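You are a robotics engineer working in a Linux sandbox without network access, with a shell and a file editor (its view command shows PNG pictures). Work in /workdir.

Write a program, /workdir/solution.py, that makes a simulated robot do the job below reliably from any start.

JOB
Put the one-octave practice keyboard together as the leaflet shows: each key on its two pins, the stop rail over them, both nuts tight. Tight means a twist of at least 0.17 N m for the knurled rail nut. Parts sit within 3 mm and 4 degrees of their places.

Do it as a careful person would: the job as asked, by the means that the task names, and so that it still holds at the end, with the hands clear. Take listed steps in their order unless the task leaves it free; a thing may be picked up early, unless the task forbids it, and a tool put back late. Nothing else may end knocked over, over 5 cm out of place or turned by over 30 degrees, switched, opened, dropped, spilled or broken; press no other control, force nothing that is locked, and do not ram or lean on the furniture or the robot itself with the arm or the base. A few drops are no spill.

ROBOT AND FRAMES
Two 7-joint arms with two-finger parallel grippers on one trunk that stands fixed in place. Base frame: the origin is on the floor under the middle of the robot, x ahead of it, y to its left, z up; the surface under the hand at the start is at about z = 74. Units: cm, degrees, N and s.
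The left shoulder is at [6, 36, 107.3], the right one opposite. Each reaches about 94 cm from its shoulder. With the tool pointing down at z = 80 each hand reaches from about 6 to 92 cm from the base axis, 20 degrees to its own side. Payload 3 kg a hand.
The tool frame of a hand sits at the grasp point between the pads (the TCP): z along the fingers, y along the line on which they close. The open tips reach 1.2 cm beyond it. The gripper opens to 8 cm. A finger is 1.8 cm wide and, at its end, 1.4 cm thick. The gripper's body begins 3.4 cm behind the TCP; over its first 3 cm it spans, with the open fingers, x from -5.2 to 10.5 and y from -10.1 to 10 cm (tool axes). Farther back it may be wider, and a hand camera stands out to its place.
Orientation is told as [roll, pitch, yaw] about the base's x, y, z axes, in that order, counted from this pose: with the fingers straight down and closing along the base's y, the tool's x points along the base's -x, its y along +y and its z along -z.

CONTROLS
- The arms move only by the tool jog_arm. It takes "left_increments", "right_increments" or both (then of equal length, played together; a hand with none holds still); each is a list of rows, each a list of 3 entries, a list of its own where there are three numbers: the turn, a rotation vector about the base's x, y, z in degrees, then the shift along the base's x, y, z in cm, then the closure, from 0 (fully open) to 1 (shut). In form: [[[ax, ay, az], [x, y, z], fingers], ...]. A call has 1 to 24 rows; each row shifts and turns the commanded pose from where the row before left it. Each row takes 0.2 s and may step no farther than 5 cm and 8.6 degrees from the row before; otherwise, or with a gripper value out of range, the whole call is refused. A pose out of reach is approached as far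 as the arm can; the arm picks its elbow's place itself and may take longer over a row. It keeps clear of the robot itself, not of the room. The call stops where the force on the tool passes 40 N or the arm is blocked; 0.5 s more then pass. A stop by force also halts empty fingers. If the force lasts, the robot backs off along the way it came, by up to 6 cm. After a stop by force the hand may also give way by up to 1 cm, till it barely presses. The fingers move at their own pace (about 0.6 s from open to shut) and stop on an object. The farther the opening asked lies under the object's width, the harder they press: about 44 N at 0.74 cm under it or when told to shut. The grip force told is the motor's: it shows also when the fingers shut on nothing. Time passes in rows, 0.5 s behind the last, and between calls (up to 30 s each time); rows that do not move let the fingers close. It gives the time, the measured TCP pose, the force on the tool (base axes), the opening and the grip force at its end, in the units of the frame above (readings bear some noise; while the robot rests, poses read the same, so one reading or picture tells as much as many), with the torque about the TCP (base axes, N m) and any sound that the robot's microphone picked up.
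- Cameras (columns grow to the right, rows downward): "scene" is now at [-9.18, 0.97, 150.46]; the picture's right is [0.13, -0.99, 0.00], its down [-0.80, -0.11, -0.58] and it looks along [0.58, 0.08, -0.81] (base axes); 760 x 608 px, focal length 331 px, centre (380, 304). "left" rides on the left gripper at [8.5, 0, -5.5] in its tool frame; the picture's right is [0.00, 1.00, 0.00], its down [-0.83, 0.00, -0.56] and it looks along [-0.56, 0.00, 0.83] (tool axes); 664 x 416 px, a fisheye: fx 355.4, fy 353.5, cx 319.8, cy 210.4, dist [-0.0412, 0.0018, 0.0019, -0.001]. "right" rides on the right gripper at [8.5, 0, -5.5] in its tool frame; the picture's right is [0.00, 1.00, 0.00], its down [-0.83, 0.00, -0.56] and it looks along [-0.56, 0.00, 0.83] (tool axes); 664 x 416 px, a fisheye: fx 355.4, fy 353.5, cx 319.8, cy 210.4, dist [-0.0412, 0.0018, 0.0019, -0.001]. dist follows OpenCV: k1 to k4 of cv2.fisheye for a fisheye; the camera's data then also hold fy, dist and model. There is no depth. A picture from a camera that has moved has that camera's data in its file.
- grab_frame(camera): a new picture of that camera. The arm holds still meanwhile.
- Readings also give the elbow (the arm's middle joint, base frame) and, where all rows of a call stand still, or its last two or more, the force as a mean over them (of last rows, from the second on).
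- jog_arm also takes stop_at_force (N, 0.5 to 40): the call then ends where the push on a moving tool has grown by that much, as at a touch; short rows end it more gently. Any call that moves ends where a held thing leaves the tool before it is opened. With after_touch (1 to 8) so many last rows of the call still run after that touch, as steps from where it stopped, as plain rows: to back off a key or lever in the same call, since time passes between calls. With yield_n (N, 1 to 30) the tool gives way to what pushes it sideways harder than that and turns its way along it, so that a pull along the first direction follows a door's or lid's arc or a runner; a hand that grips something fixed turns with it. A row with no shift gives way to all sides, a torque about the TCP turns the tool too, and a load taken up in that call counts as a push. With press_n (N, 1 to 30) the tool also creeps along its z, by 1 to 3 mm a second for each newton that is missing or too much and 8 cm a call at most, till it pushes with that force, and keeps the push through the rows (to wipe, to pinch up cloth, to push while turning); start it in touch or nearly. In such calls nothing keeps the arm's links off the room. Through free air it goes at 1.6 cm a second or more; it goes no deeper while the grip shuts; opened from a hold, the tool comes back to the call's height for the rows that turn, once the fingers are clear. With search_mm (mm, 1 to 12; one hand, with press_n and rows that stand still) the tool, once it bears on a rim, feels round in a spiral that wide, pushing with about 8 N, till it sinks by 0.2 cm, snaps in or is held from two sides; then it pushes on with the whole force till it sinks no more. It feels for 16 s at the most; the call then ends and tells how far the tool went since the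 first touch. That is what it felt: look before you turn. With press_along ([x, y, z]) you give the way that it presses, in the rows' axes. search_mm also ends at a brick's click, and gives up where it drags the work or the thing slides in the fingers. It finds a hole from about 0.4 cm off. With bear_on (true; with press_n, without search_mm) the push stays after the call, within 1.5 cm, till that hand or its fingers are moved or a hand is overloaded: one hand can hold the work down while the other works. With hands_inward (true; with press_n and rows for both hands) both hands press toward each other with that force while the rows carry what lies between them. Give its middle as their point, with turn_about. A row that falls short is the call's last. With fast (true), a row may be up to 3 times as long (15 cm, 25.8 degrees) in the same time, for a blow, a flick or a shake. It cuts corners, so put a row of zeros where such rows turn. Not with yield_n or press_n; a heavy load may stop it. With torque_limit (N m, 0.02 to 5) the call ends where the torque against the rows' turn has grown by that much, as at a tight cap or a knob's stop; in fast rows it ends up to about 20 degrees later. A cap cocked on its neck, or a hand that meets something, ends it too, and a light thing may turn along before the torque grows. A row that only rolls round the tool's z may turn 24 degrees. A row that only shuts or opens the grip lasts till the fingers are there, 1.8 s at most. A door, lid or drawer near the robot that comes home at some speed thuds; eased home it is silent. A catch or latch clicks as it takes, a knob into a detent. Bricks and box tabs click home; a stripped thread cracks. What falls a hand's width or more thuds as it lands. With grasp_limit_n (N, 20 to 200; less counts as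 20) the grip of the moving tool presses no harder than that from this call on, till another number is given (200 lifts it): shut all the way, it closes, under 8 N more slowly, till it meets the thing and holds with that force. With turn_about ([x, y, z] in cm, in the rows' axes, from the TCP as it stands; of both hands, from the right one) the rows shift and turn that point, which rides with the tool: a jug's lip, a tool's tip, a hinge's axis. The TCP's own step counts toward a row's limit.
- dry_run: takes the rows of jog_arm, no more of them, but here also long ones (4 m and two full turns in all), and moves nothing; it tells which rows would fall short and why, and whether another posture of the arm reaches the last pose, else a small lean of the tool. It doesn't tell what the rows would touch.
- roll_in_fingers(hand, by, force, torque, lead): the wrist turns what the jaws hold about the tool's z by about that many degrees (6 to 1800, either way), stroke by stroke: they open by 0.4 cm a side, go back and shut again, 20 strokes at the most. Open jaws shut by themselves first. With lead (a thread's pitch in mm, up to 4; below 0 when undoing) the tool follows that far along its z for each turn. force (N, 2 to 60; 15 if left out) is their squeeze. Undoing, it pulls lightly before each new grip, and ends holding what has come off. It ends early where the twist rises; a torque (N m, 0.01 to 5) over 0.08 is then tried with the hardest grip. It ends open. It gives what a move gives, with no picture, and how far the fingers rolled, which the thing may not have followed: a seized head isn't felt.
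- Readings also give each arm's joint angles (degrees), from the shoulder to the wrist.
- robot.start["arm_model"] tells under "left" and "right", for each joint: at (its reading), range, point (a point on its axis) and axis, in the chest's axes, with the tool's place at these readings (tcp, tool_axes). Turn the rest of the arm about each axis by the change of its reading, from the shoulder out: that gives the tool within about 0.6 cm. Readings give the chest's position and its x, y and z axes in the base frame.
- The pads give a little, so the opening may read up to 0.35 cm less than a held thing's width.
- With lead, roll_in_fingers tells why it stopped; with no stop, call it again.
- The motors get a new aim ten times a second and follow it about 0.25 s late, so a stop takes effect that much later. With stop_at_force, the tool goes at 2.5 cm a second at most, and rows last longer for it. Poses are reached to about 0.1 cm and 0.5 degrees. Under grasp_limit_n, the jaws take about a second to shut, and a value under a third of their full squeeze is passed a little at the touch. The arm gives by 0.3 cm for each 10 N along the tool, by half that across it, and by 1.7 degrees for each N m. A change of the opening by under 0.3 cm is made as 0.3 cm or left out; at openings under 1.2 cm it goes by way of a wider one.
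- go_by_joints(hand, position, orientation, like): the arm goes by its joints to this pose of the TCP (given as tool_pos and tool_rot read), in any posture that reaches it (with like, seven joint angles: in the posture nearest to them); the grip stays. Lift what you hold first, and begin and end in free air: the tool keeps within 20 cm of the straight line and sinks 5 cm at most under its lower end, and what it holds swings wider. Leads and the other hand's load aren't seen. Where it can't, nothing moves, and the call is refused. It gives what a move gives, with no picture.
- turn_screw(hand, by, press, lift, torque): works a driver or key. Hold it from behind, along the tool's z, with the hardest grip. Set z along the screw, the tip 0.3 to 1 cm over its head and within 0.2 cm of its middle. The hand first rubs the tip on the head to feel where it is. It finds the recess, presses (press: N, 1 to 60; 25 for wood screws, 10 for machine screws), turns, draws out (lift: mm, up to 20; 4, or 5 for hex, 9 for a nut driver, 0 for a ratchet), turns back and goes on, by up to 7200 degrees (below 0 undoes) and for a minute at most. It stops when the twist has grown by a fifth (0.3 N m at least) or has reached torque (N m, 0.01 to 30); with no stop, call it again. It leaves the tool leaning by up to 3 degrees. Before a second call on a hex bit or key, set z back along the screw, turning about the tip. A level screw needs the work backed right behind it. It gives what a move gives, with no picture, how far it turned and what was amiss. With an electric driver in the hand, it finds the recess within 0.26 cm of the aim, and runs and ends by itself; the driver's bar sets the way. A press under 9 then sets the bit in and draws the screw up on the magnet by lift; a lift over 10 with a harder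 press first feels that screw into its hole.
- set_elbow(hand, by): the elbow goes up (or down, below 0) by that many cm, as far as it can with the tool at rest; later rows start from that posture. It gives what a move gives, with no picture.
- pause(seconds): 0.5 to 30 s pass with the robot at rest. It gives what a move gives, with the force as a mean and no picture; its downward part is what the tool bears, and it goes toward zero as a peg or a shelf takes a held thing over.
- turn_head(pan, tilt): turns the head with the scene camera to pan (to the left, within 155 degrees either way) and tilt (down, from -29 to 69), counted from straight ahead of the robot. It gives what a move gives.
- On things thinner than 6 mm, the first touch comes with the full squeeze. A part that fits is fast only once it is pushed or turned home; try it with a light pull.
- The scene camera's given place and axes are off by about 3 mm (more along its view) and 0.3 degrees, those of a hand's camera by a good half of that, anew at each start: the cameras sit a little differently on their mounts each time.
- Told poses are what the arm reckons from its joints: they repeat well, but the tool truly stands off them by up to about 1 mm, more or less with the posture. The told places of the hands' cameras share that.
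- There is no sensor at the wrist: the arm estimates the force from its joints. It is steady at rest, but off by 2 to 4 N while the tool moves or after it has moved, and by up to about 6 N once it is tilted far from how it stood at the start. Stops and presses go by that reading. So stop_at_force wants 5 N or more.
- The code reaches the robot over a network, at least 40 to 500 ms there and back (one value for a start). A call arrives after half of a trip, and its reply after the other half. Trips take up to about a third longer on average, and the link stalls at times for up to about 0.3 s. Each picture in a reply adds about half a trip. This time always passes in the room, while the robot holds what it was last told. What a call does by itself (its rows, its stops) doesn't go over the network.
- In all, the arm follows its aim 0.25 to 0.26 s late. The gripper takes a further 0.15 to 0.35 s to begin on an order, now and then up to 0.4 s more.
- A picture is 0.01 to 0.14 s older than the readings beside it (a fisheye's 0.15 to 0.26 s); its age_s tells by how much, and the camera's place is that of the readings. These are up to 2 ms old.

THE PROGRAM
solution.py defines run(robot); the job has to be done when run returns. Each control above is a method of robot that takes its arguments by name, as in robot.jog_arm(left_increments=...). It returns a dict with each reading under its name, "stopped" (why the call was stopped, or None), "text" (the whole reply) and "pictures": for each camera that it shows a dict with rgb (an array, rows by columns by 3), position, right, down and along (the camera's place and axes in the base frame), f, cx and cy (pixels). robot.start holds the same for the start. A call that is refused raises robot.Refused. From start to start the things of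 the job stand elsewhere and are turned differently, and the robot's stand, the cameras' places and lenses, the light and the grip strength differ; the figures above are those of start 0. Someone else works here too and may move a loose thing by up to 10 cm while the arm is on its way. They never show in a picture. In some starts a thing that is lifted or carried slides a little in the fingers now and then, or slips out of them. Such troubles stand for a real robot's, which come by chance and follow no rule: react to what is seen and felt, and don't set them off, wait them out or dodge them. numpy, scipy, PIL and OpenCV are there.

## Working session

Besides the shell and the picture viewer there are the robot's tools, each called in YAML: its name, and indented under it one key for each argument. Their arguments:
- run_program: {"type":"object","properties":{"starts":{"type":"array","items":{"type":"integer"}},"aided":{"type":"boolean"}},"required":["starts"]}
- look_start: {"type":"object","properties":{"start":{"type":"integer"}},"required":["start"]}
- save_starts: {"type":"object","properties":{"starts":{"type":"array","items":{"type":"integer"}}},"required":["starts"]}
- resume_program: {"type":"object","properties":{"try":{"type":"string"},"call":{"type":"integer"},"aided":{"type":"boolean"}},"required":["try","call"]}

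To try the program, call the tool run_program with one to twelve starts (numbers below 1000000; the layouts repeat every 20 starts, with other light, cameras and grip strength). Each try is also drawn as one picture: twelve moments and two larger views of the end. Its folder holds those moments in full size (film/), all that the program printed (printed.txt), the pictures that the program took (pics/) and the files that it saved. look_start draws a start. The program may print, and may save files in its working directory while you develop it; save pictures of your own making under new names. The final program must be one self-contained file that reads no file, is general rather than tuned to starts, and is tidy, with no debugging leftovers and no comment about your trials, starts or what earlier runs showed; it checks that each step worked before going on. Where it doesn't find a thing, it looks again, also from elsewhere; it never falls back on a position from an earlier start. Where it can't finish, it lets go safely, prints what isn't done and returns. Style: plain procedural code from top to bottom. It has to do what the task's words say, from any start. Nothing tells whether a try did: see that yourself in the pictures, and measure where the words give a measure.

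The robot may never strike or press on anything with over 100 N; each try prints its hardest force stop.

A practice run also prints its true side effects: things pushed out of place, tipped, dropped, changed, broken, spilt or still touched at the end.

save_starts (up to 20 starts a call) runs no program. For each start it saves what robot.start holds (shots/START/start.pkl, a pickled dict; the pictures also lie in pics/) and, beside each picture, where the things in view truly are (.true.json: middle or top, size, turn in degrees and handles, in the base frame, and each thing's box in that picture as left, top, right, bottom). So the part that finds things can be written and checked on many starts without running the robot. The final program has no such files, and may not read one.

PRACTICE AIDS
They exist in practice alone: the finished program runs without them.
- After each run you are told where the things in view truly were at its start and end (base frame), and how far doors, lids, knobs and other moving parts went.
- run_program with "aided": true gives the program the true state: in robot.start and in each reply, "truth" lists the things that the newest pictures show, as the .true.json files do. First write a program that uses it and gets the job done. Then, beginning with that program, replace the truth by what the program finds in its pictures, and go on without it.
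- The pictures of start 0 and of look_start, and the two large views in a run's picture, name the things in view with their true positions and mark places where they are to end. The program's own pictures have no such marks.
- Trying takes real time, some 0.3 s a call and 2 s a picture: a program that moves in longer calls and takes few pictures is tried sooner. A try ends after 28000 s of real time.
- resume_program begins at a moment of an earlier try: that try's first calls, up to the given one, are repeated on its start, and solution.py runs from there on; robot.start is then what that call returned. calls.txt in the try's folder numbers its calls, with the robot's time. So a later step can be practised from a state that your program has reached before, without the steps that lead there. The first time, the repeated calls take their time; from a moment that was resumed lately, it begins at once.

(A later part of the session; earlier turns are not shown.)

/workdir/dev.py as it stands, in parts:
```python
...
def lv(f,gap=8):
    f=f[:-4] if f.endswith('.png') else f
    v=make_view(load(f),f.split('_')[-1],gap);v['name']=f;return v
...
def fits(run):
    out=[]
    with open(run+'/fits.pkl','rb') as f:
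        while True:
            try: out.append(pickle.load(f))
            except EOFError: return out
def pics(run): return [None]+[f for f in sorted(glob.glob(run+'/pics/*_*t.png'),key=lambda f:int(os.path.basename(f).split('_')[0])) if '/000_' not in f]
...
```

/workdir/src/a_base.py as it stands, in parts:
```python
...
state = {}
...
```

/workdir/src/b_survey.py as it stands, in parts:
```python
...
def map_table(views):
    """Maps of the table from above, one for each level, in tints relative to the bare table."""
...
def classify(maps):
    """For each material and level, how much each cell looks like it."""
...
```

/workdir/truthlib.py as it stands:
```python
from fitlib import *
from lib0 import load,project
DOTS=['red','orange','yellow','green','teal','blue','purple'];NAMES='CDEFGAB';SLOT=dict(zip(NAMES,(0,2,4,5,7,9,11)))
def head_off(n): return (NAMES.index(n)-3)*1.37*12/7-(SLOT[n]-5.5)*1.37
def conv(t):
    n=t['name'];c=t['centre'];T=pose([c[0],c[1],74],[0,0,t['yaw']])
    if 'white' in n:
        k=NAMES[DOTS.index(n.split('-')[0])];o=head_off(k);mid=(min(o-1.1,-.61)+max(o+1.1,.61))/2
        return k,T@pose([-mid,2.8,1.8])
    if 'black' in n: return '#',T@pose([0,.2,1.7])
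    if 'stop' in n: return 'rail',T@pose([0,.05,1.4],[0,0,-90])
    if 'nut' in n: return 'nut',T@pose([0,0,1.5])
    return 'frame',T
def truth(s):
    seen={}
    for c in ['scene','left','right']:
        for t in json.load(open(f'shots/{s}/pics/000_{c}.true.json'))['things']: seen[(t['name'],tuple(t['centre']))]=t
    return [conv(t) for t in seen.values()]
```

```bash
cd /workdir && cat src/g_steps.py
```

```text
# ---------------------------------------------------------------- looking the table over

SURVEY_ROUNDS = (
    (((46, 20, 117), 30), ((48, 44, 117), 28), ((62, 46, 117), 16), ((60, 19, 117), 14)),
    (((40, 8, 114), 34), ((40, 34, 112), 34), ((54, 56, 112), 24), ((66, 34, 114), 22), ((58, 4, 116), 22)),
)


def survey(wanted):
    """Finds the frame, the leaflet and the loose parts; looks from elsewhere while any is missing."""
    views = []
    for places in SURVEY_ROUNDS:
        for hand in SIDE:
            take_turn(hand)
            state['opening'][hand] = OPEN
            for (x, y, z), pitch in places:
                travel(hand, camera_at(hand, (x, y * SIDE[hand], z), 0, pitch))
                views.append(look(hand))
        found = read_table(views, wanted)
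        note('survey', [part['kind'] for part in found['parts']], 'frame' in found, 'leaflet' in found)
        state.update(found)
        if len(found['parts']) == len(wanted) and 'frame' in found and 'leaflet' in state:
            break
    if 'frame' not in found or 'leaflet' not in state:
        raise Trouble('the frame or the leaflet is not to be seen')
    find_frame([best_view([view for view in views if view['hand'] == hand], state['frame'], outline('frame')[::9, :3])
                for hand in SIDE], sure=False)
    if 'table' not in state:
        things = [top_points(part['kind'], part['pose']) for part in state['parts']]
        points = np.vstack(things + [top_points('frame', state['frame'])])
        state['table'] = cv2.convexHull(points[:, :2].astype(np.float32))


def find_frame(views, sure=True):
    """Follows the frame in pictures; the pose it gives also holds the arm's own small errors."""
    T, quality = fit('frame', views, state['frame'], (0.15, 0.15, 0.05, 0.06, 0.06, 0.4), 5, covers=seated())
    note('  frame q%.2f' % quality, difference(state['frame'], T))
    if not sure or quality < 0.55 or (np.abs(difference(state['frame'], T)[[0, 1, 5]]) > (0.25, 0.25, 0.45)).any():
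        wide = fit('frame', views, state['frame'], (1, 1, 0.05, 0.06, 0.06, 3), 20, covers=seated())
        note('  frame wide q%.2f' % wide[1], difference(state['frame'], wide[0]))
        if wide[1] > quality - 0.05:
            T, quality = wide
    if quality < 0.35:
        raise Trouble('the frame is not where it was')
    state['frame'] = lying('frame', *T[:2, 3], yaw_of(T))
    return T


def calibrate(hand):
    """Works out how the hand's camera sits on its mount, from views of the frame in several turns."""
    state['opening'][hand] = OPEN
    centre = state['frame'][:3, 3].copy()
    outward = centre[:2] - (6, 36 * SIDE[hand])
    centre[:2] -= outward * max(0, 1 - 72 / norm(outward))
    poses = [camera_at(hand, centre + (-4, 0, 32), 0, 30)]
    poses += [hand_pose(centre + (0, 0, 15), -turn * SIDE[hand]) for turn in (0, 60, 120, 180)]
    views = []
    for T in poses:
        travel(hand, T)
        views.append(look(hand))
    frame = state['frame']

    def place(x, i):
        return inv(views[i]['told'] @ nudge(x[3:9]) @ nudge(x[9 + 6 * i:])) @ frame @ pose((*x[:2], 0), (0, 0, x[2]))

    spread = [0.5, 0.5, 1.5] + [0.2, 0.2, 0.3, 0.2, 0.2, 0.2] + [0.04, 0.04, 0.04, 0.05, 0.05, 0.05] * len(views)
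    x, quality = adjust('frame', views, place, spread, (14, 10, 7, 5, 4, 3, 2, 2), seated())
    note('mount', hand, x[:9], quality)
    if quality < 0.5:
        raise Trouble('the frame is not where it was')
    state['mount'][hand] = nudge(x[3:9])
    state['frame'] = frame @ pose((*x[:2], 0), (0, 0, x[2]))
    state['calibrated'].add(hand)


# ---------------------------------------------------------------- picking up

def find_again(view, part, reach):
    """Brings a loose part's pose up to date; tells whether the view shows it about where it was."""
    covers = [(near['kind'], near['pose']) for near in state['parts'] if near is not part]
    T, quality = fit(part['kind'], [view], part['pose'], ON_TABLE, reach, covers=covers + [('frame', state['frame'])])
    note('  close', part['kind'], 'q%.2f' % quality, difference(part['pose'], T))
    if quality > 0.55:
        part['pose'] = lying(part['kind'], *T[:2, 3], yaw_of(part['pose'] if part['kind'] == 'nut' else T))
    return quality > 0.55


def look_closely(hand, part, grip):
    """Looks at the part and its neighbours from just above it."""
    at = part['pose'] @ grip_pose(dict(grip, roll=0))
    state['opening'][hand] = OPEN
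    travel(hand, raised(at, 9))
    view = look(hand)
    if not find_again(view, part, 14):
        raise Trouble(f"the {part['kind']} is not where it was")
    for near in state['parts']:
        if near is not part and clearance(body(near['kind']), near['pose'], top_points(part['kind'], part['pose'])) < 3:
            find_again(view, near, 7)


def pick(hand, part, grip):
    """Takes the part and lifts it; gives the load, with its pose in the tool's axes."""
    kind, at = part['kind'], part['pose'] @ grip_pose(grip)
    state['opening'][hand] = grip['opening']
    travel(hand, backed(at, 6))
    if not move(hand, backed(at, 2.4), step=0.5, touch=10):
        raise Trouble(f'the fingers met something on the way to the {kind}')
    if not find_again(look(hand), part, 10) or norm((part['pose'] @ grip_pose(grip) - at)[:3, 3]) > 0.5:
        raise Trouble(f'the {kind} has been moved')
    at = part['pose'] @ grip_pose(grip)
    if not move(hand, backed(at, 1.6), at, step=0.45, touch=8):
        raise Trouble(f'the fingers met something on the way to the {kind}')
    note('  at', difference(at, tool(hand)))
    held = inv(tool(hand)) @ at @ inv(grip_pose(grip, False))
    load = dict(kind=kind, grip=grip, held=pose((0, -held[1, 3], 0)) @ held, taken_from=part['pose'])
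    set_fingers(hand, 0)
    note('  gap', gap(hand))
    if abs(gap(hand) - WIDTH[kind]) > 0.3:
        set_fingers(hand, max(gap(hand) + 0.6, grip['opening']))
        raise Trouble(f'the fingers missed the {kind}')
    state['parts'] = [loose for loose in state['parts'] if loose is not part]
    state['load'] = load
    move(hand, raised(tool(hand), 2), step=1)
    lifted = part['pose'] @ grip_pose(grip, False)
    move(hand, raised(tool(hand), 4), raised(lifted, TRAVEL_HEIGHT - lifted[2, 3]), step=3)
    measure_load(look(hand), load)
    return load


def measure_load(view, load):
    """Brings the load's pose in the fingers up to date, as it may have slid."""
    kind = load['kind']
    if view['gap'] < WIDTH[kind] - 0.4:
        raise Trouble(f'the {kind} slipped out')
    free = (0.4, 0.1, 0.15, 0.5, 0.5 if kind == 'nut' else 2, 0.5)
    tries = [(0, 0, (0.05, 0.03, 0.03, 0.2, 0.3, 0.1), 3)] if 'quality' in load else []
    tries += [(0, 0, free, 7)]
    tries += [(shift, pitch, free, 14) for pitch in (0, 6, -6) for shift in (0, 0.7, -0.7, 1.5, -1.5, 2.5, -2.5)]
    for shift, pitch, spread, reach in tries:
        T, quality = fit(kind, [view], tool_in(view), spread, reach, pose((shift, 0, 0), (0, pitch, 0)) @ load['held'])
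        held = inv(tool_in(view)) @ T
        note('  held q%.2f' % quality, difference(np.eye(4), held @ inv(load['held'])))
        if quality > 0.58:
            load.update(held=held, quality=quality)
            view['load'] = [(kind, T)]
            return T
    raise Trouble(f'the {kind} is not to be made out in the fingers')


def let_go(hand, load):
    set_fingers(hand, gap(hand) + 0.6)
    state['load'] = None
    move(hand, backed(tool(hand), 4), step=2)


def put_down(hand, load, rest):
    """Lays the load on the table."""
    travel(hand, raised(rest @ inv(load['held']), 9), load)
    measure_load(look(hand), load)
    at = rest @ inv(load['held'])
    move(hand, raised(at, 1.5), step=2)
    move(hand, raised(at, -0.1), step=0.3, touch=6)
    let_go(hand, load)
    state['parts'].append({'kind': load['kind'], 'pose': rest})


# ---------------------------------------------------------------- setting a part in its place

ASIDE = [(0, 0, 0), (0, 0, 0), (0, -0.1, 0), (0, 0.1, 0), (0.09, 0, 0), (-0.09, 0, 0)]


def marks(kind):
    """The points of a part that have to meet pins or studs."""
    if kind == 'nut':
        return np.array([(0, 0, -1.5)])
    if kind == 'rail':
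        return np.array([(0, -STUD_X, -1.4), (0, STUD_X, -1.4)])
    return np.array([(0, 0, -HEIGHT[kind]), (0, -8.8 if kind == 'black' else -13.3, -HEIGHT[kind])])


def release_pose(load, seat):
    """The part's pose in the frame's axes when the fingers have to let go, short of its neighbours.

    A key goes in nose down, so that it is on both its pins by then.
    """
    kind = load['kind']
    if kind == 'nut':
        return raised(seat, 0.55)
    tips = apply(inv(load['held']), [(x, y, TIP) for x in (-0.9, 0.9) for y in (-2.3, 2.3)])
    if kind == 'rail':
        return raised(seat, max(0.0, 6.35 - apply(seat, tips)[:, 2].min()))
    tilt = 0.0
    for _ in range(8):
        T = seat @ pose((0, 0, -1.3), (tilt, 0, 0)) @ pose((0, 0, 1.3))
        T = raised(T, 5.35 - apply(T, tips)[:, 2].min())
        tilt = np.clip(tilt + 3 * (apply(T, marks(kind))[1, 2] - 3.45), 0, 6)
    return T


def misfit(kind, T, goal):
    """For each mark of a part at T, how far it is from where it is at the goal: across, along, up."""
    return (apply(T, marks(kind)) - apply(goal, marks(kind))) @ goal[:3, :3]


def line_up(hand, load, goal):
    """Corrects the arm until the load's marks stand over the goal's."""
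    for attempt in range(8):
        error = misfit(load['kind'], tool(hand) @ load['held'], goal)
        note('   line', error.ravel())
        if (np.abs(error) < np.array((0.035, 0.05, 0.12)) * (1 + 0.1 * attempt)).all():
            return
        share = 1.0 if np.abs(error).max() > 0.15 else 0.6
        move(hand, tool(hand) @ nudge(share * difference(tool(hand), goal @ inv(load['held']))))


def feel_down(hand, load, start, end):
    """Lines the load up at the start and lowers it gently; tells whether it reached the end."""
    line_up(hand, load, start)
    free = move(hand, end @ inv(start) @ tool(hand), step=0.25, touch=6)
    error = misfit(load['kind'], measure_load(look(hand), load), end)
    note('  in', free, error.ravel(), state['reply'][hand + '_wrist_force'])
    return (np.abs(error) < (0.25, 0.3, 0.45 if load['kind'] == 'nut' else 0.25)).all()


def sight(hand, load):
    """A picture in which the load has been measured."""
    view = look(hand)
    measure_load(view, load)
    return view


def lower_onto_pins(hand, load, seat):
    """Lowers a key onto its pins or a nut onto its stud, and tries a little aside where it catches."""
    over, short = (2.2, 1.3) if load['kind'] == 'nut' else (5.4, 2.15)
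    travel(hand, state['frame'] @ raised(release_pose(load, seat), over) @ inv(load['held']), load)
    for aside in ASIDE:
        goal = find_frame([sight(hand, load)]) @ release_pose(load, seat)
        move(hand, raised(goal, over) @ inv(load['held']), raised(goal, short) @ inv(load['held']), step=1.5)
        goal = find_frame([sight(hand, load)]) @ pose(aside) @ release_pose(load, seat)
        if feel_down(hand, load, raised(goal, short), goal):
            return
        move(hand, raised(tool(hand), over - (tool(hand) @ load['held'] - goal)[2, 3]), step=1.5)
    raise Trouble(f"the {load['kind']} does not go into its place")


def lower_rail(hand, load, seat):
    """Threads the rail onto the stud under the camera, then lets its far end down onto the other."""
    on_studs, views = raised(seat, STUD_TOP - CHEEK_TOP), []
    for beside in (2.5, -2.5):
        travel(hand, state['frame'] @ on_studs @ pose((beside, 0, 1.3)) @ inv(load['held']), load)
        views.append(sight(hand, load))
    frame = find_frame(views)
    end = np.sign(apply(inv(load['held']), state['lens'][hand][:3, 3])[1])
    hole = pose((0, end * STUD_X, -1.4))

    def tipped(near, far, aside, swing=0.0):
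        turn = np.degrees(np.array([end * (near - far), 0, swing]) / (2 * STUD_X))
        return frame @ pose(aside) @ on_studs @ hole @ pose((0, 0, near), turn) @ inv(hole)

    for aside in ASIDE:
        if feel_down(hand, load, tipped(0.4, 1.3, aside), tipped(-0.5, 0.4, aside)):
            break
        move(hand, raised(tool(hand), 0.5))
    else:
        raise Trouble('the rail does not go onto the first stud')
    for swing in (0, 0.12, -0.12, 0, 0.24, -0.24, 0.36, -0.36):
        if feel_down(hand, load, tipped(-0.5, 0.4, aside, swing), tipped(-0.7, -0.6, aside, swing)):
            drop = (tool(hand) @ load['held'] - frame @ release_pose(load, seat))[2, 3]
            free = move(hand, raised(tool(hand), -drop), step=0.25, touch=8)
            note('  down', free, misfit('rail', tool(hand) @ load['held'], frame @ seat).ravel())
            return
    raise Trouble('the rail does not go onto the second stud')


def seat_error(view, kind, seat):
    """How far the part is off its seat at its marks, or None where the view does not show it there."""
    frame = find_frame([dict(view, load=[(kind, state['frame'] @ seat)])])
    T, quality = fit(kind, [view], frame @ seat, (0.15, 0.2, 0.3, 1.0, 0.3, 0.6), 10)
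    error = misfit(kind, T, frame @ seat)
    note('  seat q%.2f' % quality, error.ravel())
    return error if quality > 0.45 else None


def check_seat(hand, load, seat):
    """Looks along the part from above its end."""
    kind, grip = load['kind'], load['grip']
    end = {'black': 1.5, 'rail': 3.5, 'nut': -6}.get(kind, 8) if grip['spin'] > 0 else -3
    state['opening'][hand] = OPEN
    move(hand, raised(tool(hand), 3))
    travel(hand, raised(state['frame'] @ seat @ grip_pose(dict(grip, along=-end, roll=0)), 8))
    error = seat_error(look(hand), kind, seat)
    if error is None or np.abs(error).max() > 0.4:
        note('NOT SEATED', kind)


def tighten(hand, load, seat):
    """Runs the nut down its stud until it takes the twist."""
    for _ in range(10):
        reply = call('roll_in_fingers', hand=hand, by=720, force=15, torque=0.3, lead=1.0)
        note('  roll', reply['stopped'], reply['fingers rolled'], reply['strokes'], reply[hand + '_joint angles'][6],
             apply(inv(state['frame'] @ seat), tool(hand)[:3, 3]), reply[hand + '_tool_rot'], reply[hand + '_torque'], reply['time'], reply['text'][reply['text'].find('strokes:'):][:300].replace('\n', ' '))
        state['opening'][hand] = gap(hand)
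        state['load'] = None
        view = look(hand)
        frame = find_frame([view])
        T, quality = fit('nut', [view], frame @ raised(seat, 0.3), (0.03, 0.03, 0.4, 0.1, 0.1, 0.1), 14)
        note('  nut q%.2f' % quality, difference(frame @ seat, T))
        if reply['stopped']:
            break
        move(hand, hand_pose(T[:3, 3] + (0, 0, TIP - 0.95), yaw_of(tool(hand))))
    move(hand, raised(tool(hand), 4))


def install(kind, where):
    """One step of the leaflet."""
    while True:
        plan = make_plan(kind, where)
        hand, part, grip = plan['hand'], plan['part'], plan['grip']
        note(kind, where, hand, {k: round(v, 2) for k, v in grip.items() if v}, plan['rest'] is not None, state['reply']['time'])
        take_turn(hand)
        if hand not in state['calibrated']:
            calibrate(hand)
        look_closely(hand, part, grip)
        grip = best_grip(hand, kind, part['pose'], obstacles(part), plan['allowed'])[1] or grip
        note('  grip', {k: round(v, 2) for k, v in grip.items() if v})
        load = pick(hand, part, grip)
        if plan['rest'] is None:
            break
        put_down(hand, load, plan['rest'])
    seat = seat_for(hand, kind, where, grip)
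    (lower_rail if kind == 'rail' else lower_onto_pins)(hand, load, seat)
    if kind == 'nut':
        tighten(hand, load, seat)
    else:
        let_go(hand, load)
        check_seat(hand, load, seat)
    state['fitted'].append((kind, seat))


def clear_hand():
    """Lays what the working hand holds back on the table and draws the hand away."""
    hand, load = state['hand'], state['load']
    if load and gap(hand) > 0.5:
        travel(hand, raised(load['taken_from'] @ inv(load['held']), 6), load)
        move(hand, raised(tool(hand), -6.2), step=0.4, touch=6)
        let_go(hand, load)
    state['load'] = None
    if tool(hand)[2, 3] < TRAVEL_HEIGHT:
        move(hand, backed(tool(hand), 5), step=2)


# ---------------------------------------------------------------- the job

STEPS = [('C', 0), ('D', 2), ('E', 4), ('black', 1), ('black', 3), ('F', 5), ('G', 7), ('A', 9), ('B', 11),
         ('black', 6), ('black', 8), ('black', 10), ('rail', 0), ('nut', -1), ('nut', 1)]


def assemble():
    """Takes the steps in order; after a mishap it looks the table over anew and tries again."""
    failures, surveyed = 0, False
    while len(state['fitted']) < len(STEPS) and failures < 3:
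        remaining = STEPS[len(state['fitted']):]
        try:
            if not surveyed:
                clear_hand()
                survey([kind for kind, _ in remaining])
                surveyed = True
            install(*remaining[0])
            failures = 0
        except (Trouble, state['robot'].Refused) as trouble:
            print('Trying again:', trouble)
            note('TROUBLE', trouble, state['reply']['time'])
            failures, surveyed = failures + 1, False


def run(robot):
    state.clear()
    state.update(robot=robot, reply=robot.start, fitted=[], parts=[], load=None, calibrated=set(), hand='left',
                 opening={hand: OPEN for hand in SIDE}, mount={hand: np.eye(4) for hand in SIDE})
    state['lens'] = {hand: inv(tool(hand)) @ camera_pose(robot.start['pictures'][hand]) for hand in SIDE}
    assemble()
    clear_hand()
    for hand in SIDE:
        park(hand)
    for kind, where in STEPS[len(state['fitted']):]:
        print('Not done:', kind, where)
```

```bash
cd /workdir && cat dev.py t1.py lg.py ov.py mkres.py; ls runs | tail -20; ls runs/021_start1 runs/021_start1/pics | head -40
```

```text
import sys,glob,json,pickle,time,os
sys.path.insert(0,'/workdir')
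import numpy as np,cv2
def build(extra=()):
    fs=sorted(glob.glob('/workdir/src/[a-y]_*.py'))+list(extra)
    return ''.join(open(f).read() for f in fs)
exec(compile(build(),'built','exec'))
from lib0 import load
from truthlib import truth
np.set_printoptions(precision=2,suppress=True,linewidth=170)
_d=pickle.load(open('/workdir/shots/0/start.pkl','rb'))
def _tool(r,h):
    T=np.eye(4);T[:3,:3]=Rotation.from_euler('xyz',r[h+'_tool_rot'],degrees=True).as_matrix();T[:3,3]=r[h+'_tool_pos'];return T@DOWN
state['mount']={h:np.eye(4) for h in SIDE}
state['lens']={h:inv(_tool(_d,h))@camera_pose(_d['pictures'][h]) for h in SIDE}
def lv(f,gap=8):
    f=f[:-4] if f.endswith('.png') else f
    v=make_view(load(f),f.split('_')[-1],gap);v['name']=f;return v
def survey_views(d): return [lv(f) for f in sorted(glob.glob(d+'/pics/0*_*t.png')) if '000_' not in f][:8]
def note(*a): pass
ORDER=[('C',0),('D',2),('E',4),('black',1),('black',3),('F',5),('G',7),('A',9),('B',11),('black',6),('black',8),('black',10),('rail',0),('nut',-1),('nut',1)]
state['fitted']=[]
def fits(run):
    out=[]
    with open(run+'/fits.pkl','rb') as f:
        while True:
            try: out.append(pickle.load(f))
            except EOFError: return out
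def pics(run): return [None]+[f for f in sorted(glob.glob(run+'/pics/*_*t.png'),key=lambda f:int(os.path.basename(f).split('_')[0])) if '/000_' not in f]
def fview(run,f):
    state['fitted']=f['fitted'];state['mount']=f['mount'];state['lens']=f['lens'];return lv(pics(run)[f['n']],f['gap'])
def overlay(v,items,sc=2,gamma=.7):
    im=cv2.resize((255*(v['rgb'][...,::-1]/255)**gamma).astype(np.uint8),None,fx=sc,fy=sc,interpolation=cv2.INTER_CUBIC)
    for kind,Tw,covers in items:
        T=inv(eye_of(v))@Tw;e=seen_edges(v,outline(kind),T,kind,covers)
        if len(e)==0: continue
        f,n,c=find_edges(v,e,T,2);uv=pixels(v,apply(T,e[:,:3]));m=((uv-f)*n).sum(1)
        for p,mm,cc in zip(uv,m,c):
            cv2.circle(im,tuple(np.rint(((p+.5)*sc-.5)*16).astype(int)),20,(0,255,0) if cc>2 and abs(mm)<1.3 else (0,0,255) if cc>2 else (255,128,0),-1,cv2.LINE_AA,4)
    return im
from dev import *
W=list('CDEFGAB')+['black']*5+['rail','nut','nut']
for s in map(int,sys.argv[1:]):
    state['verbose']=s==0
    V=survey_views(f'runs/006_start{s}');t=time.time()
    F=read_table(V,W);tr=truth(s);o=[]
    for p in F['parts']:
        k='#' if p['kind']=='black' else p['kind']
        d=min((difference(T,p['pose']) for n,T in tr if n==k),key=lambda d:norm(d[:2]))
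        o.append('%s %.1f,%.1f,%.0f'%(k,d[0],d[1],0 if k=='nut' else wrap(2*d[5])/2 if k=='rail' else d[5]))
    print(s,len(o),' | '.join(o),'%.1fs'%(time.time()-t))
import sys,glob,re
# lg.py prefix... : digest of run logs
for pat in sys.argv[1:]:
  for d in sorted(glob.glob('/workdir/runs/'+pat+'*')):
    L=open(d+'/log.txt').read().split('\n');print('==',d[14:]);pic=0;out='';seat=[];el=0
    for l in L:
        m=re.match(r'  \[pic (\d+)',l)
        if m: pic=int(m[1]);continue
        nums=lambda l:[float(x) for x in l[l.index('[')+1:l.index(']')].split()]
        if re.match(r'(\w|black|rail|nut) -?\d+ (left|right)',l):
            t=l.split();out+=' |%s%s %s%s'%(t[0][:2],t[1],t[2][0],' STAGE' if t[-2]=='True' else '')
        elif l.startswith('  grip'):
            g=eval(l[7:].replace('np.float64',''))
            if g.get('cost',0)>2.5: out+=' '+','.join('%s%g'%(k[0],v) for k,v in g.items())
        elif l.startswith('TROUBLE'): out+='\n   p%d %s\n'%(pic,l)
        elif l.startswith('SHORT'): out+=' SHORT'
        elif l.startswith('NOT'): out+=' NOTSEATED@%d'%pic
        elif l.startswith('  in False') : out+=' x'
        elif l.startswith('    ELBOW'): el+=1
        elif l.startswith('    JOINTS'): out+=' JOINTS'
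        elif l.startswith('survey'): out+=' [survey %d]'%(l.count("'")//2)
        elif l.startswith('  held'):
            q=float(l.split()[1][1:]);n=nums(l)
            if q>.58 and (max(map(abs,n[:3]))>.2 or max(map(abs,n[3:]))>1.6): out+=' SLIDE@%d%s'%(pic,n)
            elif q<.66 and q>.58: out+=' lowq@%d'%pic
        elif l.startswith('  seat'):
            q=float(l.split()[1][1:]);n=nums(l);seat.append(max(map(abs,n)))
            if q<.6: out+=' seatq%.2f@%d'%(q,pic)
        elif l.startswith('  frame wide'):
            if pic>16: out+=' W%s@%d'%(l.split()[2],pic)
        elif l.startswith('  frame'):
            if float(l.split()[1][1:])<.5 and pic>16: out+=' fq@%d'%pic
        elif l.startswith('  roll'): out+=' r' if l.startswith('  roll None') else ' R(%s)'%l[7:30]
        elif l.startswith('  nut q'): out+='%.2f'%nums(l)[2]
        elif l.startswith('  down False'): out+=' downstop'
    print(out,'\n  seat max',max(seat,default=0),'elbows',el,'pics',pic)
from dev import *
# ov.py run scale n...
run='runs/'+sys.argv[1];sc=float(sys.argv[2]);F=fits(run);ims=[]
for n in map(int,sys.argv[3:]):
    fs=[f for f in F if f['n']==n]
    if fs:
        best={}
        for f in fs:
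            k=f['kind'] if n>8 else id(f)
            if k not in best or f['q']>best[k]['q']:best[k]=f
        v=fview(run,fs[0]);im=overlay(v,[(f['kind'],f['T'],f['covers']) for f in best.values()],sc)
    else: im=overlay(lv(pics(run)[n]),[],sc)
    cv2.putText(im,str(n),(5,20),0,.7,(0,255,255),2);ims.append(im)
c=1 if sc>1.4 else 2 if sc>.8 else 3
while len(ims)%c: ims.append(0*ims[0])
cv2.imwrite('tmp/m.png',np.vstack([np.hstack(ims[i:i+c]) for i in range(0,len(ims),c)]))
from dev import *
import base64,subprocess
# mkres.py run time [test.py]: builds a solution that resumes with the state saved at that time
run='runs/'+sys.argv[1];t=float(sys.argv[2]);S=[]
if os.path.exists(run+'/states.pkl'):
    with open(run+'/states.pkl','rb') as f:
        while True:
            try:S.append(pickle.load(f))
            except EOFError:break
    st=min(S,key=lambda s:abs(s['time']-t));t=st['time']
else:
    f=[f for f in fits(run) if len(f['fitted'])==12][0]
    st=dict(fitted=f['fitted'],mount=f['mount'],lens=f['lens'],parts=[],load=None,calibrated={'left','right'},hand='right',opening={h:8. for h in SIDE})
calls=[l.split() for l in open(run+'/calls.txt') if l[0].isdigit()]
print('call',min(calls,key=lambda c:abs(float(c[1])-t)))
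open('tmp/resume.py','w').write("""
import base64 as _b
def run(robot):
    state.clear();state.update(_pk.loads(_b.b64decode(%r)));state.update(robot=robot,reply=robot.start)
    call('pause',seconds=.5)
    test()
def test():
    assemble();clear_hand()
    for hand in SIDE: park(hand)
"""%base64.b64encode(pickle.dumps(st)))
subprocess.run(['python','mk.py','tmp/dbg.py','tmp/resume.py']+sys.argv[3:])
006_start8
006_start9
007_start0
008_start0
009_start12
010_start12
011_start12
012_start12
013_start12
014_start2
015_start12
016_start12
017_start12
018_start12
019_start12
020_start12
021_start0
021_start1
021_start2
021_start3
runs/021_start1:
calls.txt
film
film.png
fits.pkl
log.txt
pics
printed.txt
solution.py
states.pkl

runs/021_start1/pics:
000_left.json
000_left.png
000_right.json
000_right.png
000_scene.json
000_scene.png
003_left.json
003_left.png
006_left.json
006_left.png
008_left.json
008_left.png
010_left.json
010_left.png
014_right.json
014_right.png
017_right.json
017_right.png
019_right.json
019_right.png
021_right.json
021_right.png
025_left.json
025_left.png
028_left.json
028_left.png
030_left.json
030_left.png
```

```bash
cd /workdir && grep -n -E "TROUBLE|survey|^[A-Za-z]" runs/021_start1/log.txt | head -80; echo; grep -n -A25 "^nut" runs/021_start3/log.txt | cut -c1-260 | head -120
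```

```text
19:survey ['G', 'C', 'E', 'D', 'A', 'F', 'B', 'black', 'black', 'black', 'rail', 'nut', 'nut'] True True
42:survey ['G', 'C', 'E', 'D', 'F', 'B', 'A', 'black', 'black', 'black', 'black', 'rail', 'nut', 'nut'] True True
45:C 0 left {'along': 3.5, 'spin': 90, 'depth': 0.95, 'opening': 2.22} False 64.9
57:mount left [ 0.11 -0.25 -0.47  0.09  0.08 -0.09 -0.13  0.2   0.23] 0.9386666666666666
86:D 2 right {'along': 3.5, 'spin': 90, 'depth': 0.95, 'opening': 2.22} False 126.2
98:mount right [-0.07 -0.   -0.06 -0.3   0.01  0.17  0.12 -0.06 -0.08] 0.9337837837837838
128:E 4 left {'along': 6.5, 'spin': 90, 'depth': 0.75, 'opening': 2.22, 'cost': 2.8} False 184.1
157:black 1 left {'along': 3.5, 'spin': 90, 'depth': 0.95, 'opening': 2.22} False 224.9
188:black 3 right {'along': 3.5, 'spin': 90, 'depth': 0.95, 'opening': 2.22} False 264.6
215:STOP stopped in row 5 (right hand): the force on the tool changed by as much as was asked; the commanded pose now lies on the row's line, as far along as the tool got
227:STOP stopped in row 5 (right hand): the force on the tool changed by as much as was asked; the commanded pose now lies on the row's line, as far along as the tool got
246:F 5 left {'along': 3.5, 'spin': 90, 'depth': 0.95, 'opening': 2.22} False 320.7
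282:G 7 right {'along': 3.5, 'spin': 90, 'depth': 0.95, 'opening': 2.22} False 367.9
313:A 9 left {'along': 3.5, 'spin': 90, 'depth': 0.95, 'opening': 2.22} False 409.4
345:B 11 right {'along': 3.5, 'spin': 90, 'depth': 0.75, 'opening': 2.22, 'cost': 1.6} False 453.4
355:TROUBLE the B has been moved 472.8
374:survey ['B', 'black', 'black', 'black', 'rail', 'nut', 'nut'] True True
377:B 11 right {'along': 1.8, 'spin': 90, 'roll': 6, 'depth': 0.95, 'opening': 1.77, 'cost': 4.58} False 505.7
422:black 6 right {'along': 3.5, 'spin': 90, 'depth': 0.95, 'opening': 2.22} False 558.7
445:STOP stopped in row 6 (right hand): the force on the tool changed by as much as was asked; the commanded pose now lies on the row's line, as far along as the tool got
457:STOP stopped in row 4 (right hand): the force on the tool changed by as much as was asked; the commanded pose now lies on the row's line, as far along as the tool got
481:black 8 left {'along': 3.5, 'spin': 90, 'depth': 0.95, 'opening': 2.22} False 616.0
514:black 10 right {'along': 1.8, 'spin': 90, 'roll': 13, 'depth': 0.95, 'opening': 2.22, 'cost': 6.01} False 656.4
519:TROUBLE the black is not where it was 666.9
538:survey ['rail', 'nut', 'nut'] True True
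561:survey ['rail', 'nut', 'nut'] True True
564:TROUBLE no way to take the black 735.5
583:survey ['rail', 'nut', 'nut'] True True
606:survey ['rail', 'nut', 'nut'] True True
609:TROUBLE no way to take the black 812.8

465:nut -1 right {'spin': 30, 'depth': 0.95, 'opening': 3.6} False 534.0
466-    lean -2 left [49.3, 26.2, -10.9, 111.6, 7.2, 43.0, -54.8] -50 [54.18 -2.98 88.78]
467-    lean -2 right [-16.2, -13.8, -12.3, 138.6, -3.1, 54.9, -26.4] -29 [ 46.03 -57.96 103.93]
468-  [pic 111]
469-  close nut q1.00 [ 0.05  0.05  0.    0.   -0.    0.  ]
470-  grip {'spin': 30, 'depth': 0.95, 'opening': 3.6}
471-    lean 0 right [-6.0, 57.8, -3.0, 61.7, 2.9, 60.5, -38.5] -37 [ 82.72 -46.43  84.76]
472-  [pic 112]
473-  close nut q1.00 [-0.06 -0.02 -0.   -0.    0.   -0.  ]
474-  at [ 0.02  0.   -0.07  0.   -0.1   0.1 ]
475-  gap 2.59
476-  [pic 113]
477-  held q0.82 [-0.    0.   -0.01 -0.01 -0.02 -0.  ]
478-    lean 0 right [-6.2, 57.9, -2.5, 61.0, 2.4, 61.3, -38.5] -38 [ 82.79 -46.38  85.02]
479-  [pic 114]
480-  held q0.73 [ 0.   -0.    0.   -0.   -0.01  0.  ]
481-  frame q1.00 [-0.06 -0.04 -0.   -0.02 -0.    0.33]
482-  [pic 115]
483-  held q0.73 [-0.  0. -0.  0. -0. -0.]
484-  frame q1.00 [ 0.04  0.03  0.03 -0.01  0.01  0.  ]
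485-   line [0.04 0.01 0.01]
486-   line [0.04 0.01 0.02]
487-   line [-0.05 -0.02  0.03]
488-   line [-0.    0.05 -0.04]
489-STOP stopped in row 7 (right hand): the force on the tool changed by as much as was asked; the commanded pose now lies on the row's line, as far along as the tool got
490-  [pic 116]
--
551:nut -1 right {'spin': 60, 'depth': 0.95, 'opening': 3.6} False 792.4
552-    lean 2 right [34.9, 37.2, -14.5, 62.4, 16.9, 101.6, 22.2] 26 [ 63.89  -4.03 107.71]
553-  [pic 138]
554-  close nut q1.00 [ 0.06  0.01  0.    0.   -0.    0.  ]
555-  grip {'spin': 60, 'depth': 0.95, 'opening': 3.6}
556-    lean 2 right [25.0, 54.8, -7.3, 67.5, 7.2, 58.2, -43.2] -40 [77.49 -9.59 84.83]
557-  [pic 139]
558-  close nut q1.00 [-0.06 -0.07  0.    0.   -0.    0.  ]
559-  at [-0.03  0.02  0.01 -0.2   0.   -0.1 ]
560-  gap 2.59
561-  [pic 140]
562-  held q0.79 [ 0.05  0.01 -0.    0.06 -0.03 -0.  ]
563-    lean 2 right [25.9, 54.7, -8.6, 67.4, 7.8, 58.6, -43.3] -40 [77.48 -9.65 84.98]
564-  [pic 141]
565-  held q0.62 [-0.    0.   -0.    0.01 -0.01  0.  ]
566-  frame q0.70 [-0.03  0.04  0.01  0.    0.    0.11]
567-  [pic 142]
568-  held q0.62 [-0.    0.   -0.    0.01 -0.01  0.  ]
569-  frame q0.85 [0.01 0.02 0.03 0.   0.01 0.04]
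570-   line [-0.02 -0.01  0.05]
571-STOP stopped in row 3 (right hand): the force on the tool changed by as much as was asked; the commanded pose now lies on the row's line, as far along as the tool got
572-  [pic 143]
573-  held q0.71 [-0.01 -0.   -0.    0.01  0.01 -0.  ]
574-  in False [0.   0.09 1.04] [-1.7, 1.1, 0.3]
575-  [pic 144]
576-  held q0.62 [-0.    0.   -0.    0.01  0.01  0.  ]
--
684:nut -1 right {'spin': 60, 'depth': 0.95, 'opening': 3.6} False 918.5
685-    lean 1 right [28.5, 37.0, -4.2, 61.7, 11.5, 101.2, 24.7] 26 [ 63.96  -3.9  107.81]
686-  [pic 177]
687-  close nut q1.00 [ 0.1   0.01  0.    0.   -0.    0.  ]
688-  grip {'spin': 60, 'depth': 0.95, 'opening': 3.6}
689-    lean -0 right [20.1, 54.2, 0.2, 68.1, -0.2, 57.8, -39.3] -39 [77.44 -9.71 84.79]
690-  [pic 178]
691-  close nut q1.00 [-0.01 -0.01  0.01  0.   -0.    0.  ]
692-  at [ 0.   -0.01 -0.01 -0.1   0.1  -0.1 ]
693-  gap 2.59
694-  [pic 179]
695-  held q0.75 [ 0.05 -0.01 -0.01 -0.05 -0.   -0.  ]
696-    lean -0 right [19.5, 54.6, 1.1, 67.2, -0.8, 58.5, -39.5] -40 [77.55 -9.62 84.98]
697-  [pic 180]
698-  held q0.62 [-0.    0.    0.   -0.01  0.01  0.  ]
699-  frame q0.65 [0.12 0.04 0.01 0.   0.   0.13]
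700-  [pic 181]
701-  held q0.62 [-0.    0.    0.   -0.    0.01  0.  ]
702-  frame q0.96 [ 0.01 -0.02  0.01 -0.    0.    0.  ]
703-   line [ 0.03 -0.01 -0.01]
704-STOP stopped in row 4 (right hand): the force on the tool changed by as much as was asked; the commanded pose now lies on the row's line, as far along as the tool got
705-  [pic 182]
706-  held q0.67 [-0.01  0.   -0.   -0.    0.02  0.  ]
707-  in False [0.02 0.04 1.06] [-1.0, -0.5, 1.9]
708-  [pic 183]
709-  held q0.62 [-0.   -0.    0.   -0.01  0.02 -0.  ]
```

```bash
cd /workdir && sed -n 490,520p runs/021_start3/log.txt | cut -c1-420; python ov.py 021_start3 1 116 117 118 119; cp tmp/m.png tmp/m1.png
cat > tmp/mapv.py <<'E'
from dev import *
run='runs/'+sys.argv[1];ns=list(map(int,sys.argv[2:]));F=fits(run)
f=[f for f in F if f['n']>=ns[0]][0];state['fitted']=f['fitted'];state['mount']=f['mount']
V=[lv(pics(run)[n]) for n in ns];M=map_table(V);C=classify(M)
def im(level):
    t=np.nan_to_num(M[level]);g=np.exp(t[...,0]);rgb=np.dstack([g*np.exp(t[...,2])*.85,g,g*np.exp(t[...,1])*.8])
    return (np.clip(rgb*.4,0,1)**.8*255).astype(np.uint8)[::-1,::-1]
cv2.imwrite('tmp/m.png',cv2.resize(np.vstack([im(1.7),im(2.9)]),None,fx=2.5,fy=2.5,interpolation=cv2.INTER_CUBIC))
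E
PYTHONPATH=. python tmp/mapv.py 021_start1 1 2 3 4 5 6 7 8
```

```text
  [pic 116]
  held q0.94 [-0.01  0.   -0.    0.    0.01 -0.  ]
  in False [-0.02  0.02  0.14] [-0.5, 3.2, 0.9]
  roll None 720.0 5 119.7 [-0.01 -0.02  0.88] [0.5, 0.3, -88.8] [-0.35, -0.13, 0.14] 605.9 strokes: 5
  [pic 117]
  frame q0.65 [-0.03 -0.04  0.03 -0.01  0.01 -0.04]
  nut q1.00 [ 0.01  0.    0.43 -0.    0.01  0.  ]
  roll None 720.0 5 118.8 [ 0.01 -0.03  0.54] [0.7, 0.9, -89.1] [0.06, -0.34, 0.0] 658.9 strokes: 5
  [pic 118]
  frame q0.64 [-0.01 -0.06  0.03 -0.    0.01  0.01]
  nut q1.00 [ 0.02 -0.02  0.23 -0.    0.01 -0.  ]
  roll the twist at the wrist rose to the torque asked for 686.0 7 76.2 [-0.   -0.1   0.34] [0.0, 0.7, -40.3] [-0.05, -0.11, 0.0] 728.1 strokes: 7 stopped: the twist at the wrist rose to the torque asked for
  [pic 119]
  frame q0.17 [ 0.09  0.05  0.02 -0.01 -0.    0.17]
  frame wide q0.03 [-1.9  -0.67 -0.01  0.    0.   -2.08]
TROUBLE the frame is not where it was 728.1
    lean 1 right [44.9, 28.0, -5.5, 110.4, 4.9, 41.9, 76.7] 80 [54.04  4.01 87.44]
    lean 7 left [16.6, -18.9, -43.6, 138.2, -15.8, 56.5, -16.6] -29 [ 46.03  58.   104.07]
    ELBOW [4.3, 40.61, 139.62] [4.9, -16.2, -32.5, 138.4, -10.7, 55.5, -20.5] [ 46.04  57.99 104.07] 1.2
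  [pic 120]
    lean -0 left [22.4, 5.1, -6.3, 108.7, 8.2, 95.1, 14.6] 16 [ 50.54  19.96 107.92]
  [pic 121]
    lean -1 left [8.5, 5.5, -17.2, 107.8, -2.3, 95.0, -8.8] -8 [ 53.02  44.03 108.19]
  [pic 122]
    lean -2 left [3.9, 27.4, -16.4, 75.8, 4.4, 93.7, -12.0] -8 [ 68.79  45.96 109.34]
  [pic 123]
    lean -1 left [20.2, 23.8, -7.2, 80.2, 5.9, 89.7, 12.6] 15 [ 66.94  18.97 109.61]
    lean -6 right [12.2, -17.4, -39.6, 138.1, -13.3, 56.0, -18.5] -29 [ 46.05 -58.05 103.97]
  [pic 124]
    lean 1 right [30.9, 5.5, -15.4, 108.2, 9.1, 95.8, 13.5] 16 [ 50.66 -20.05 108.09]
  [pic 125]Traceback (most recent call last):
  File "/workdir/tmp/mapv.py", line 1, in <module>
    from dev import *
  File "/workdir/dev.py", line 3, in <module>
    import numpy as np,cv2
ModuleNotFoundError: No module named 'cv2'
```

View /workdir/tmp/m1.png

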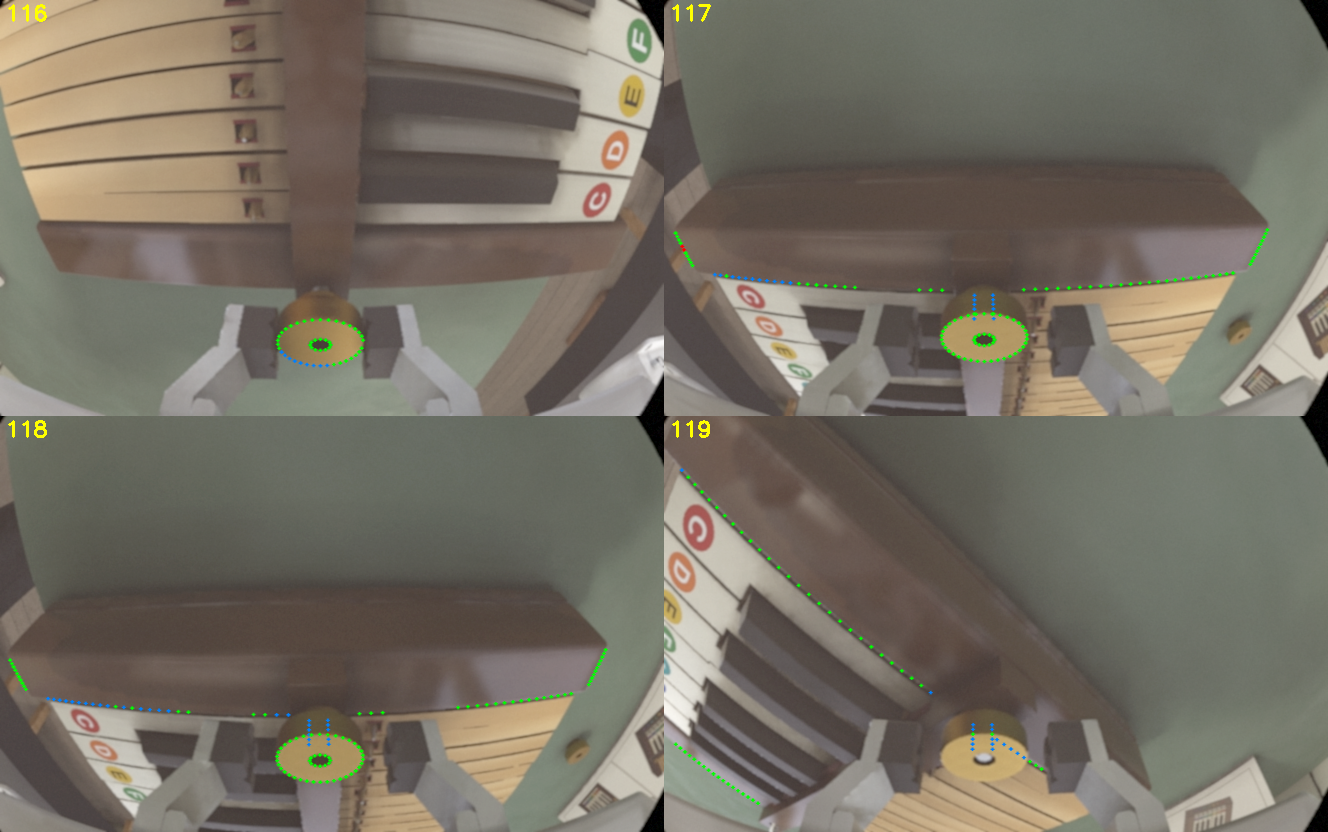

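View /workdir/tmp/m.png

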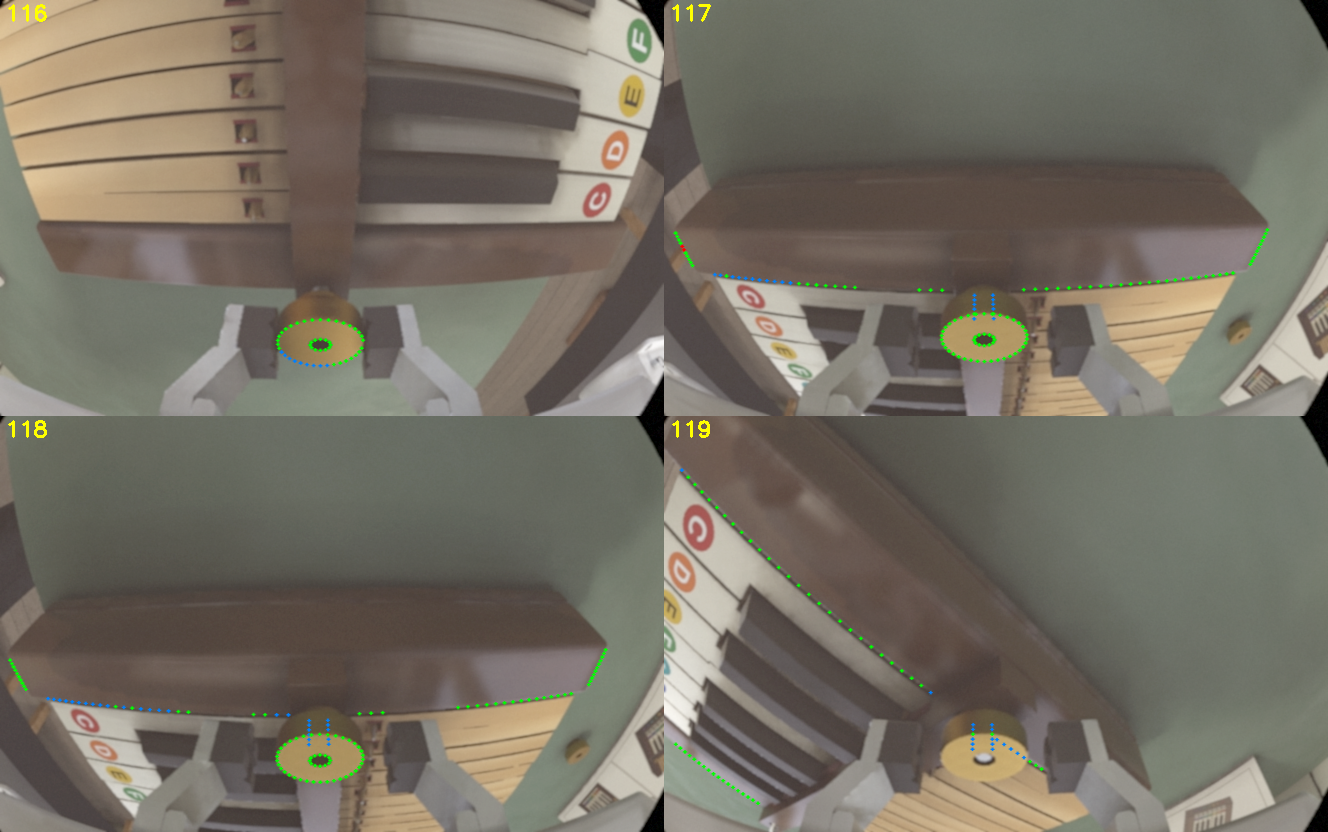

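```bash
cd /workdir && cp tmp/mapv.py mapv.py && python mapv.py 021_start1 1 2 3 4 5 6 7 8
```

```text
(no output)
```

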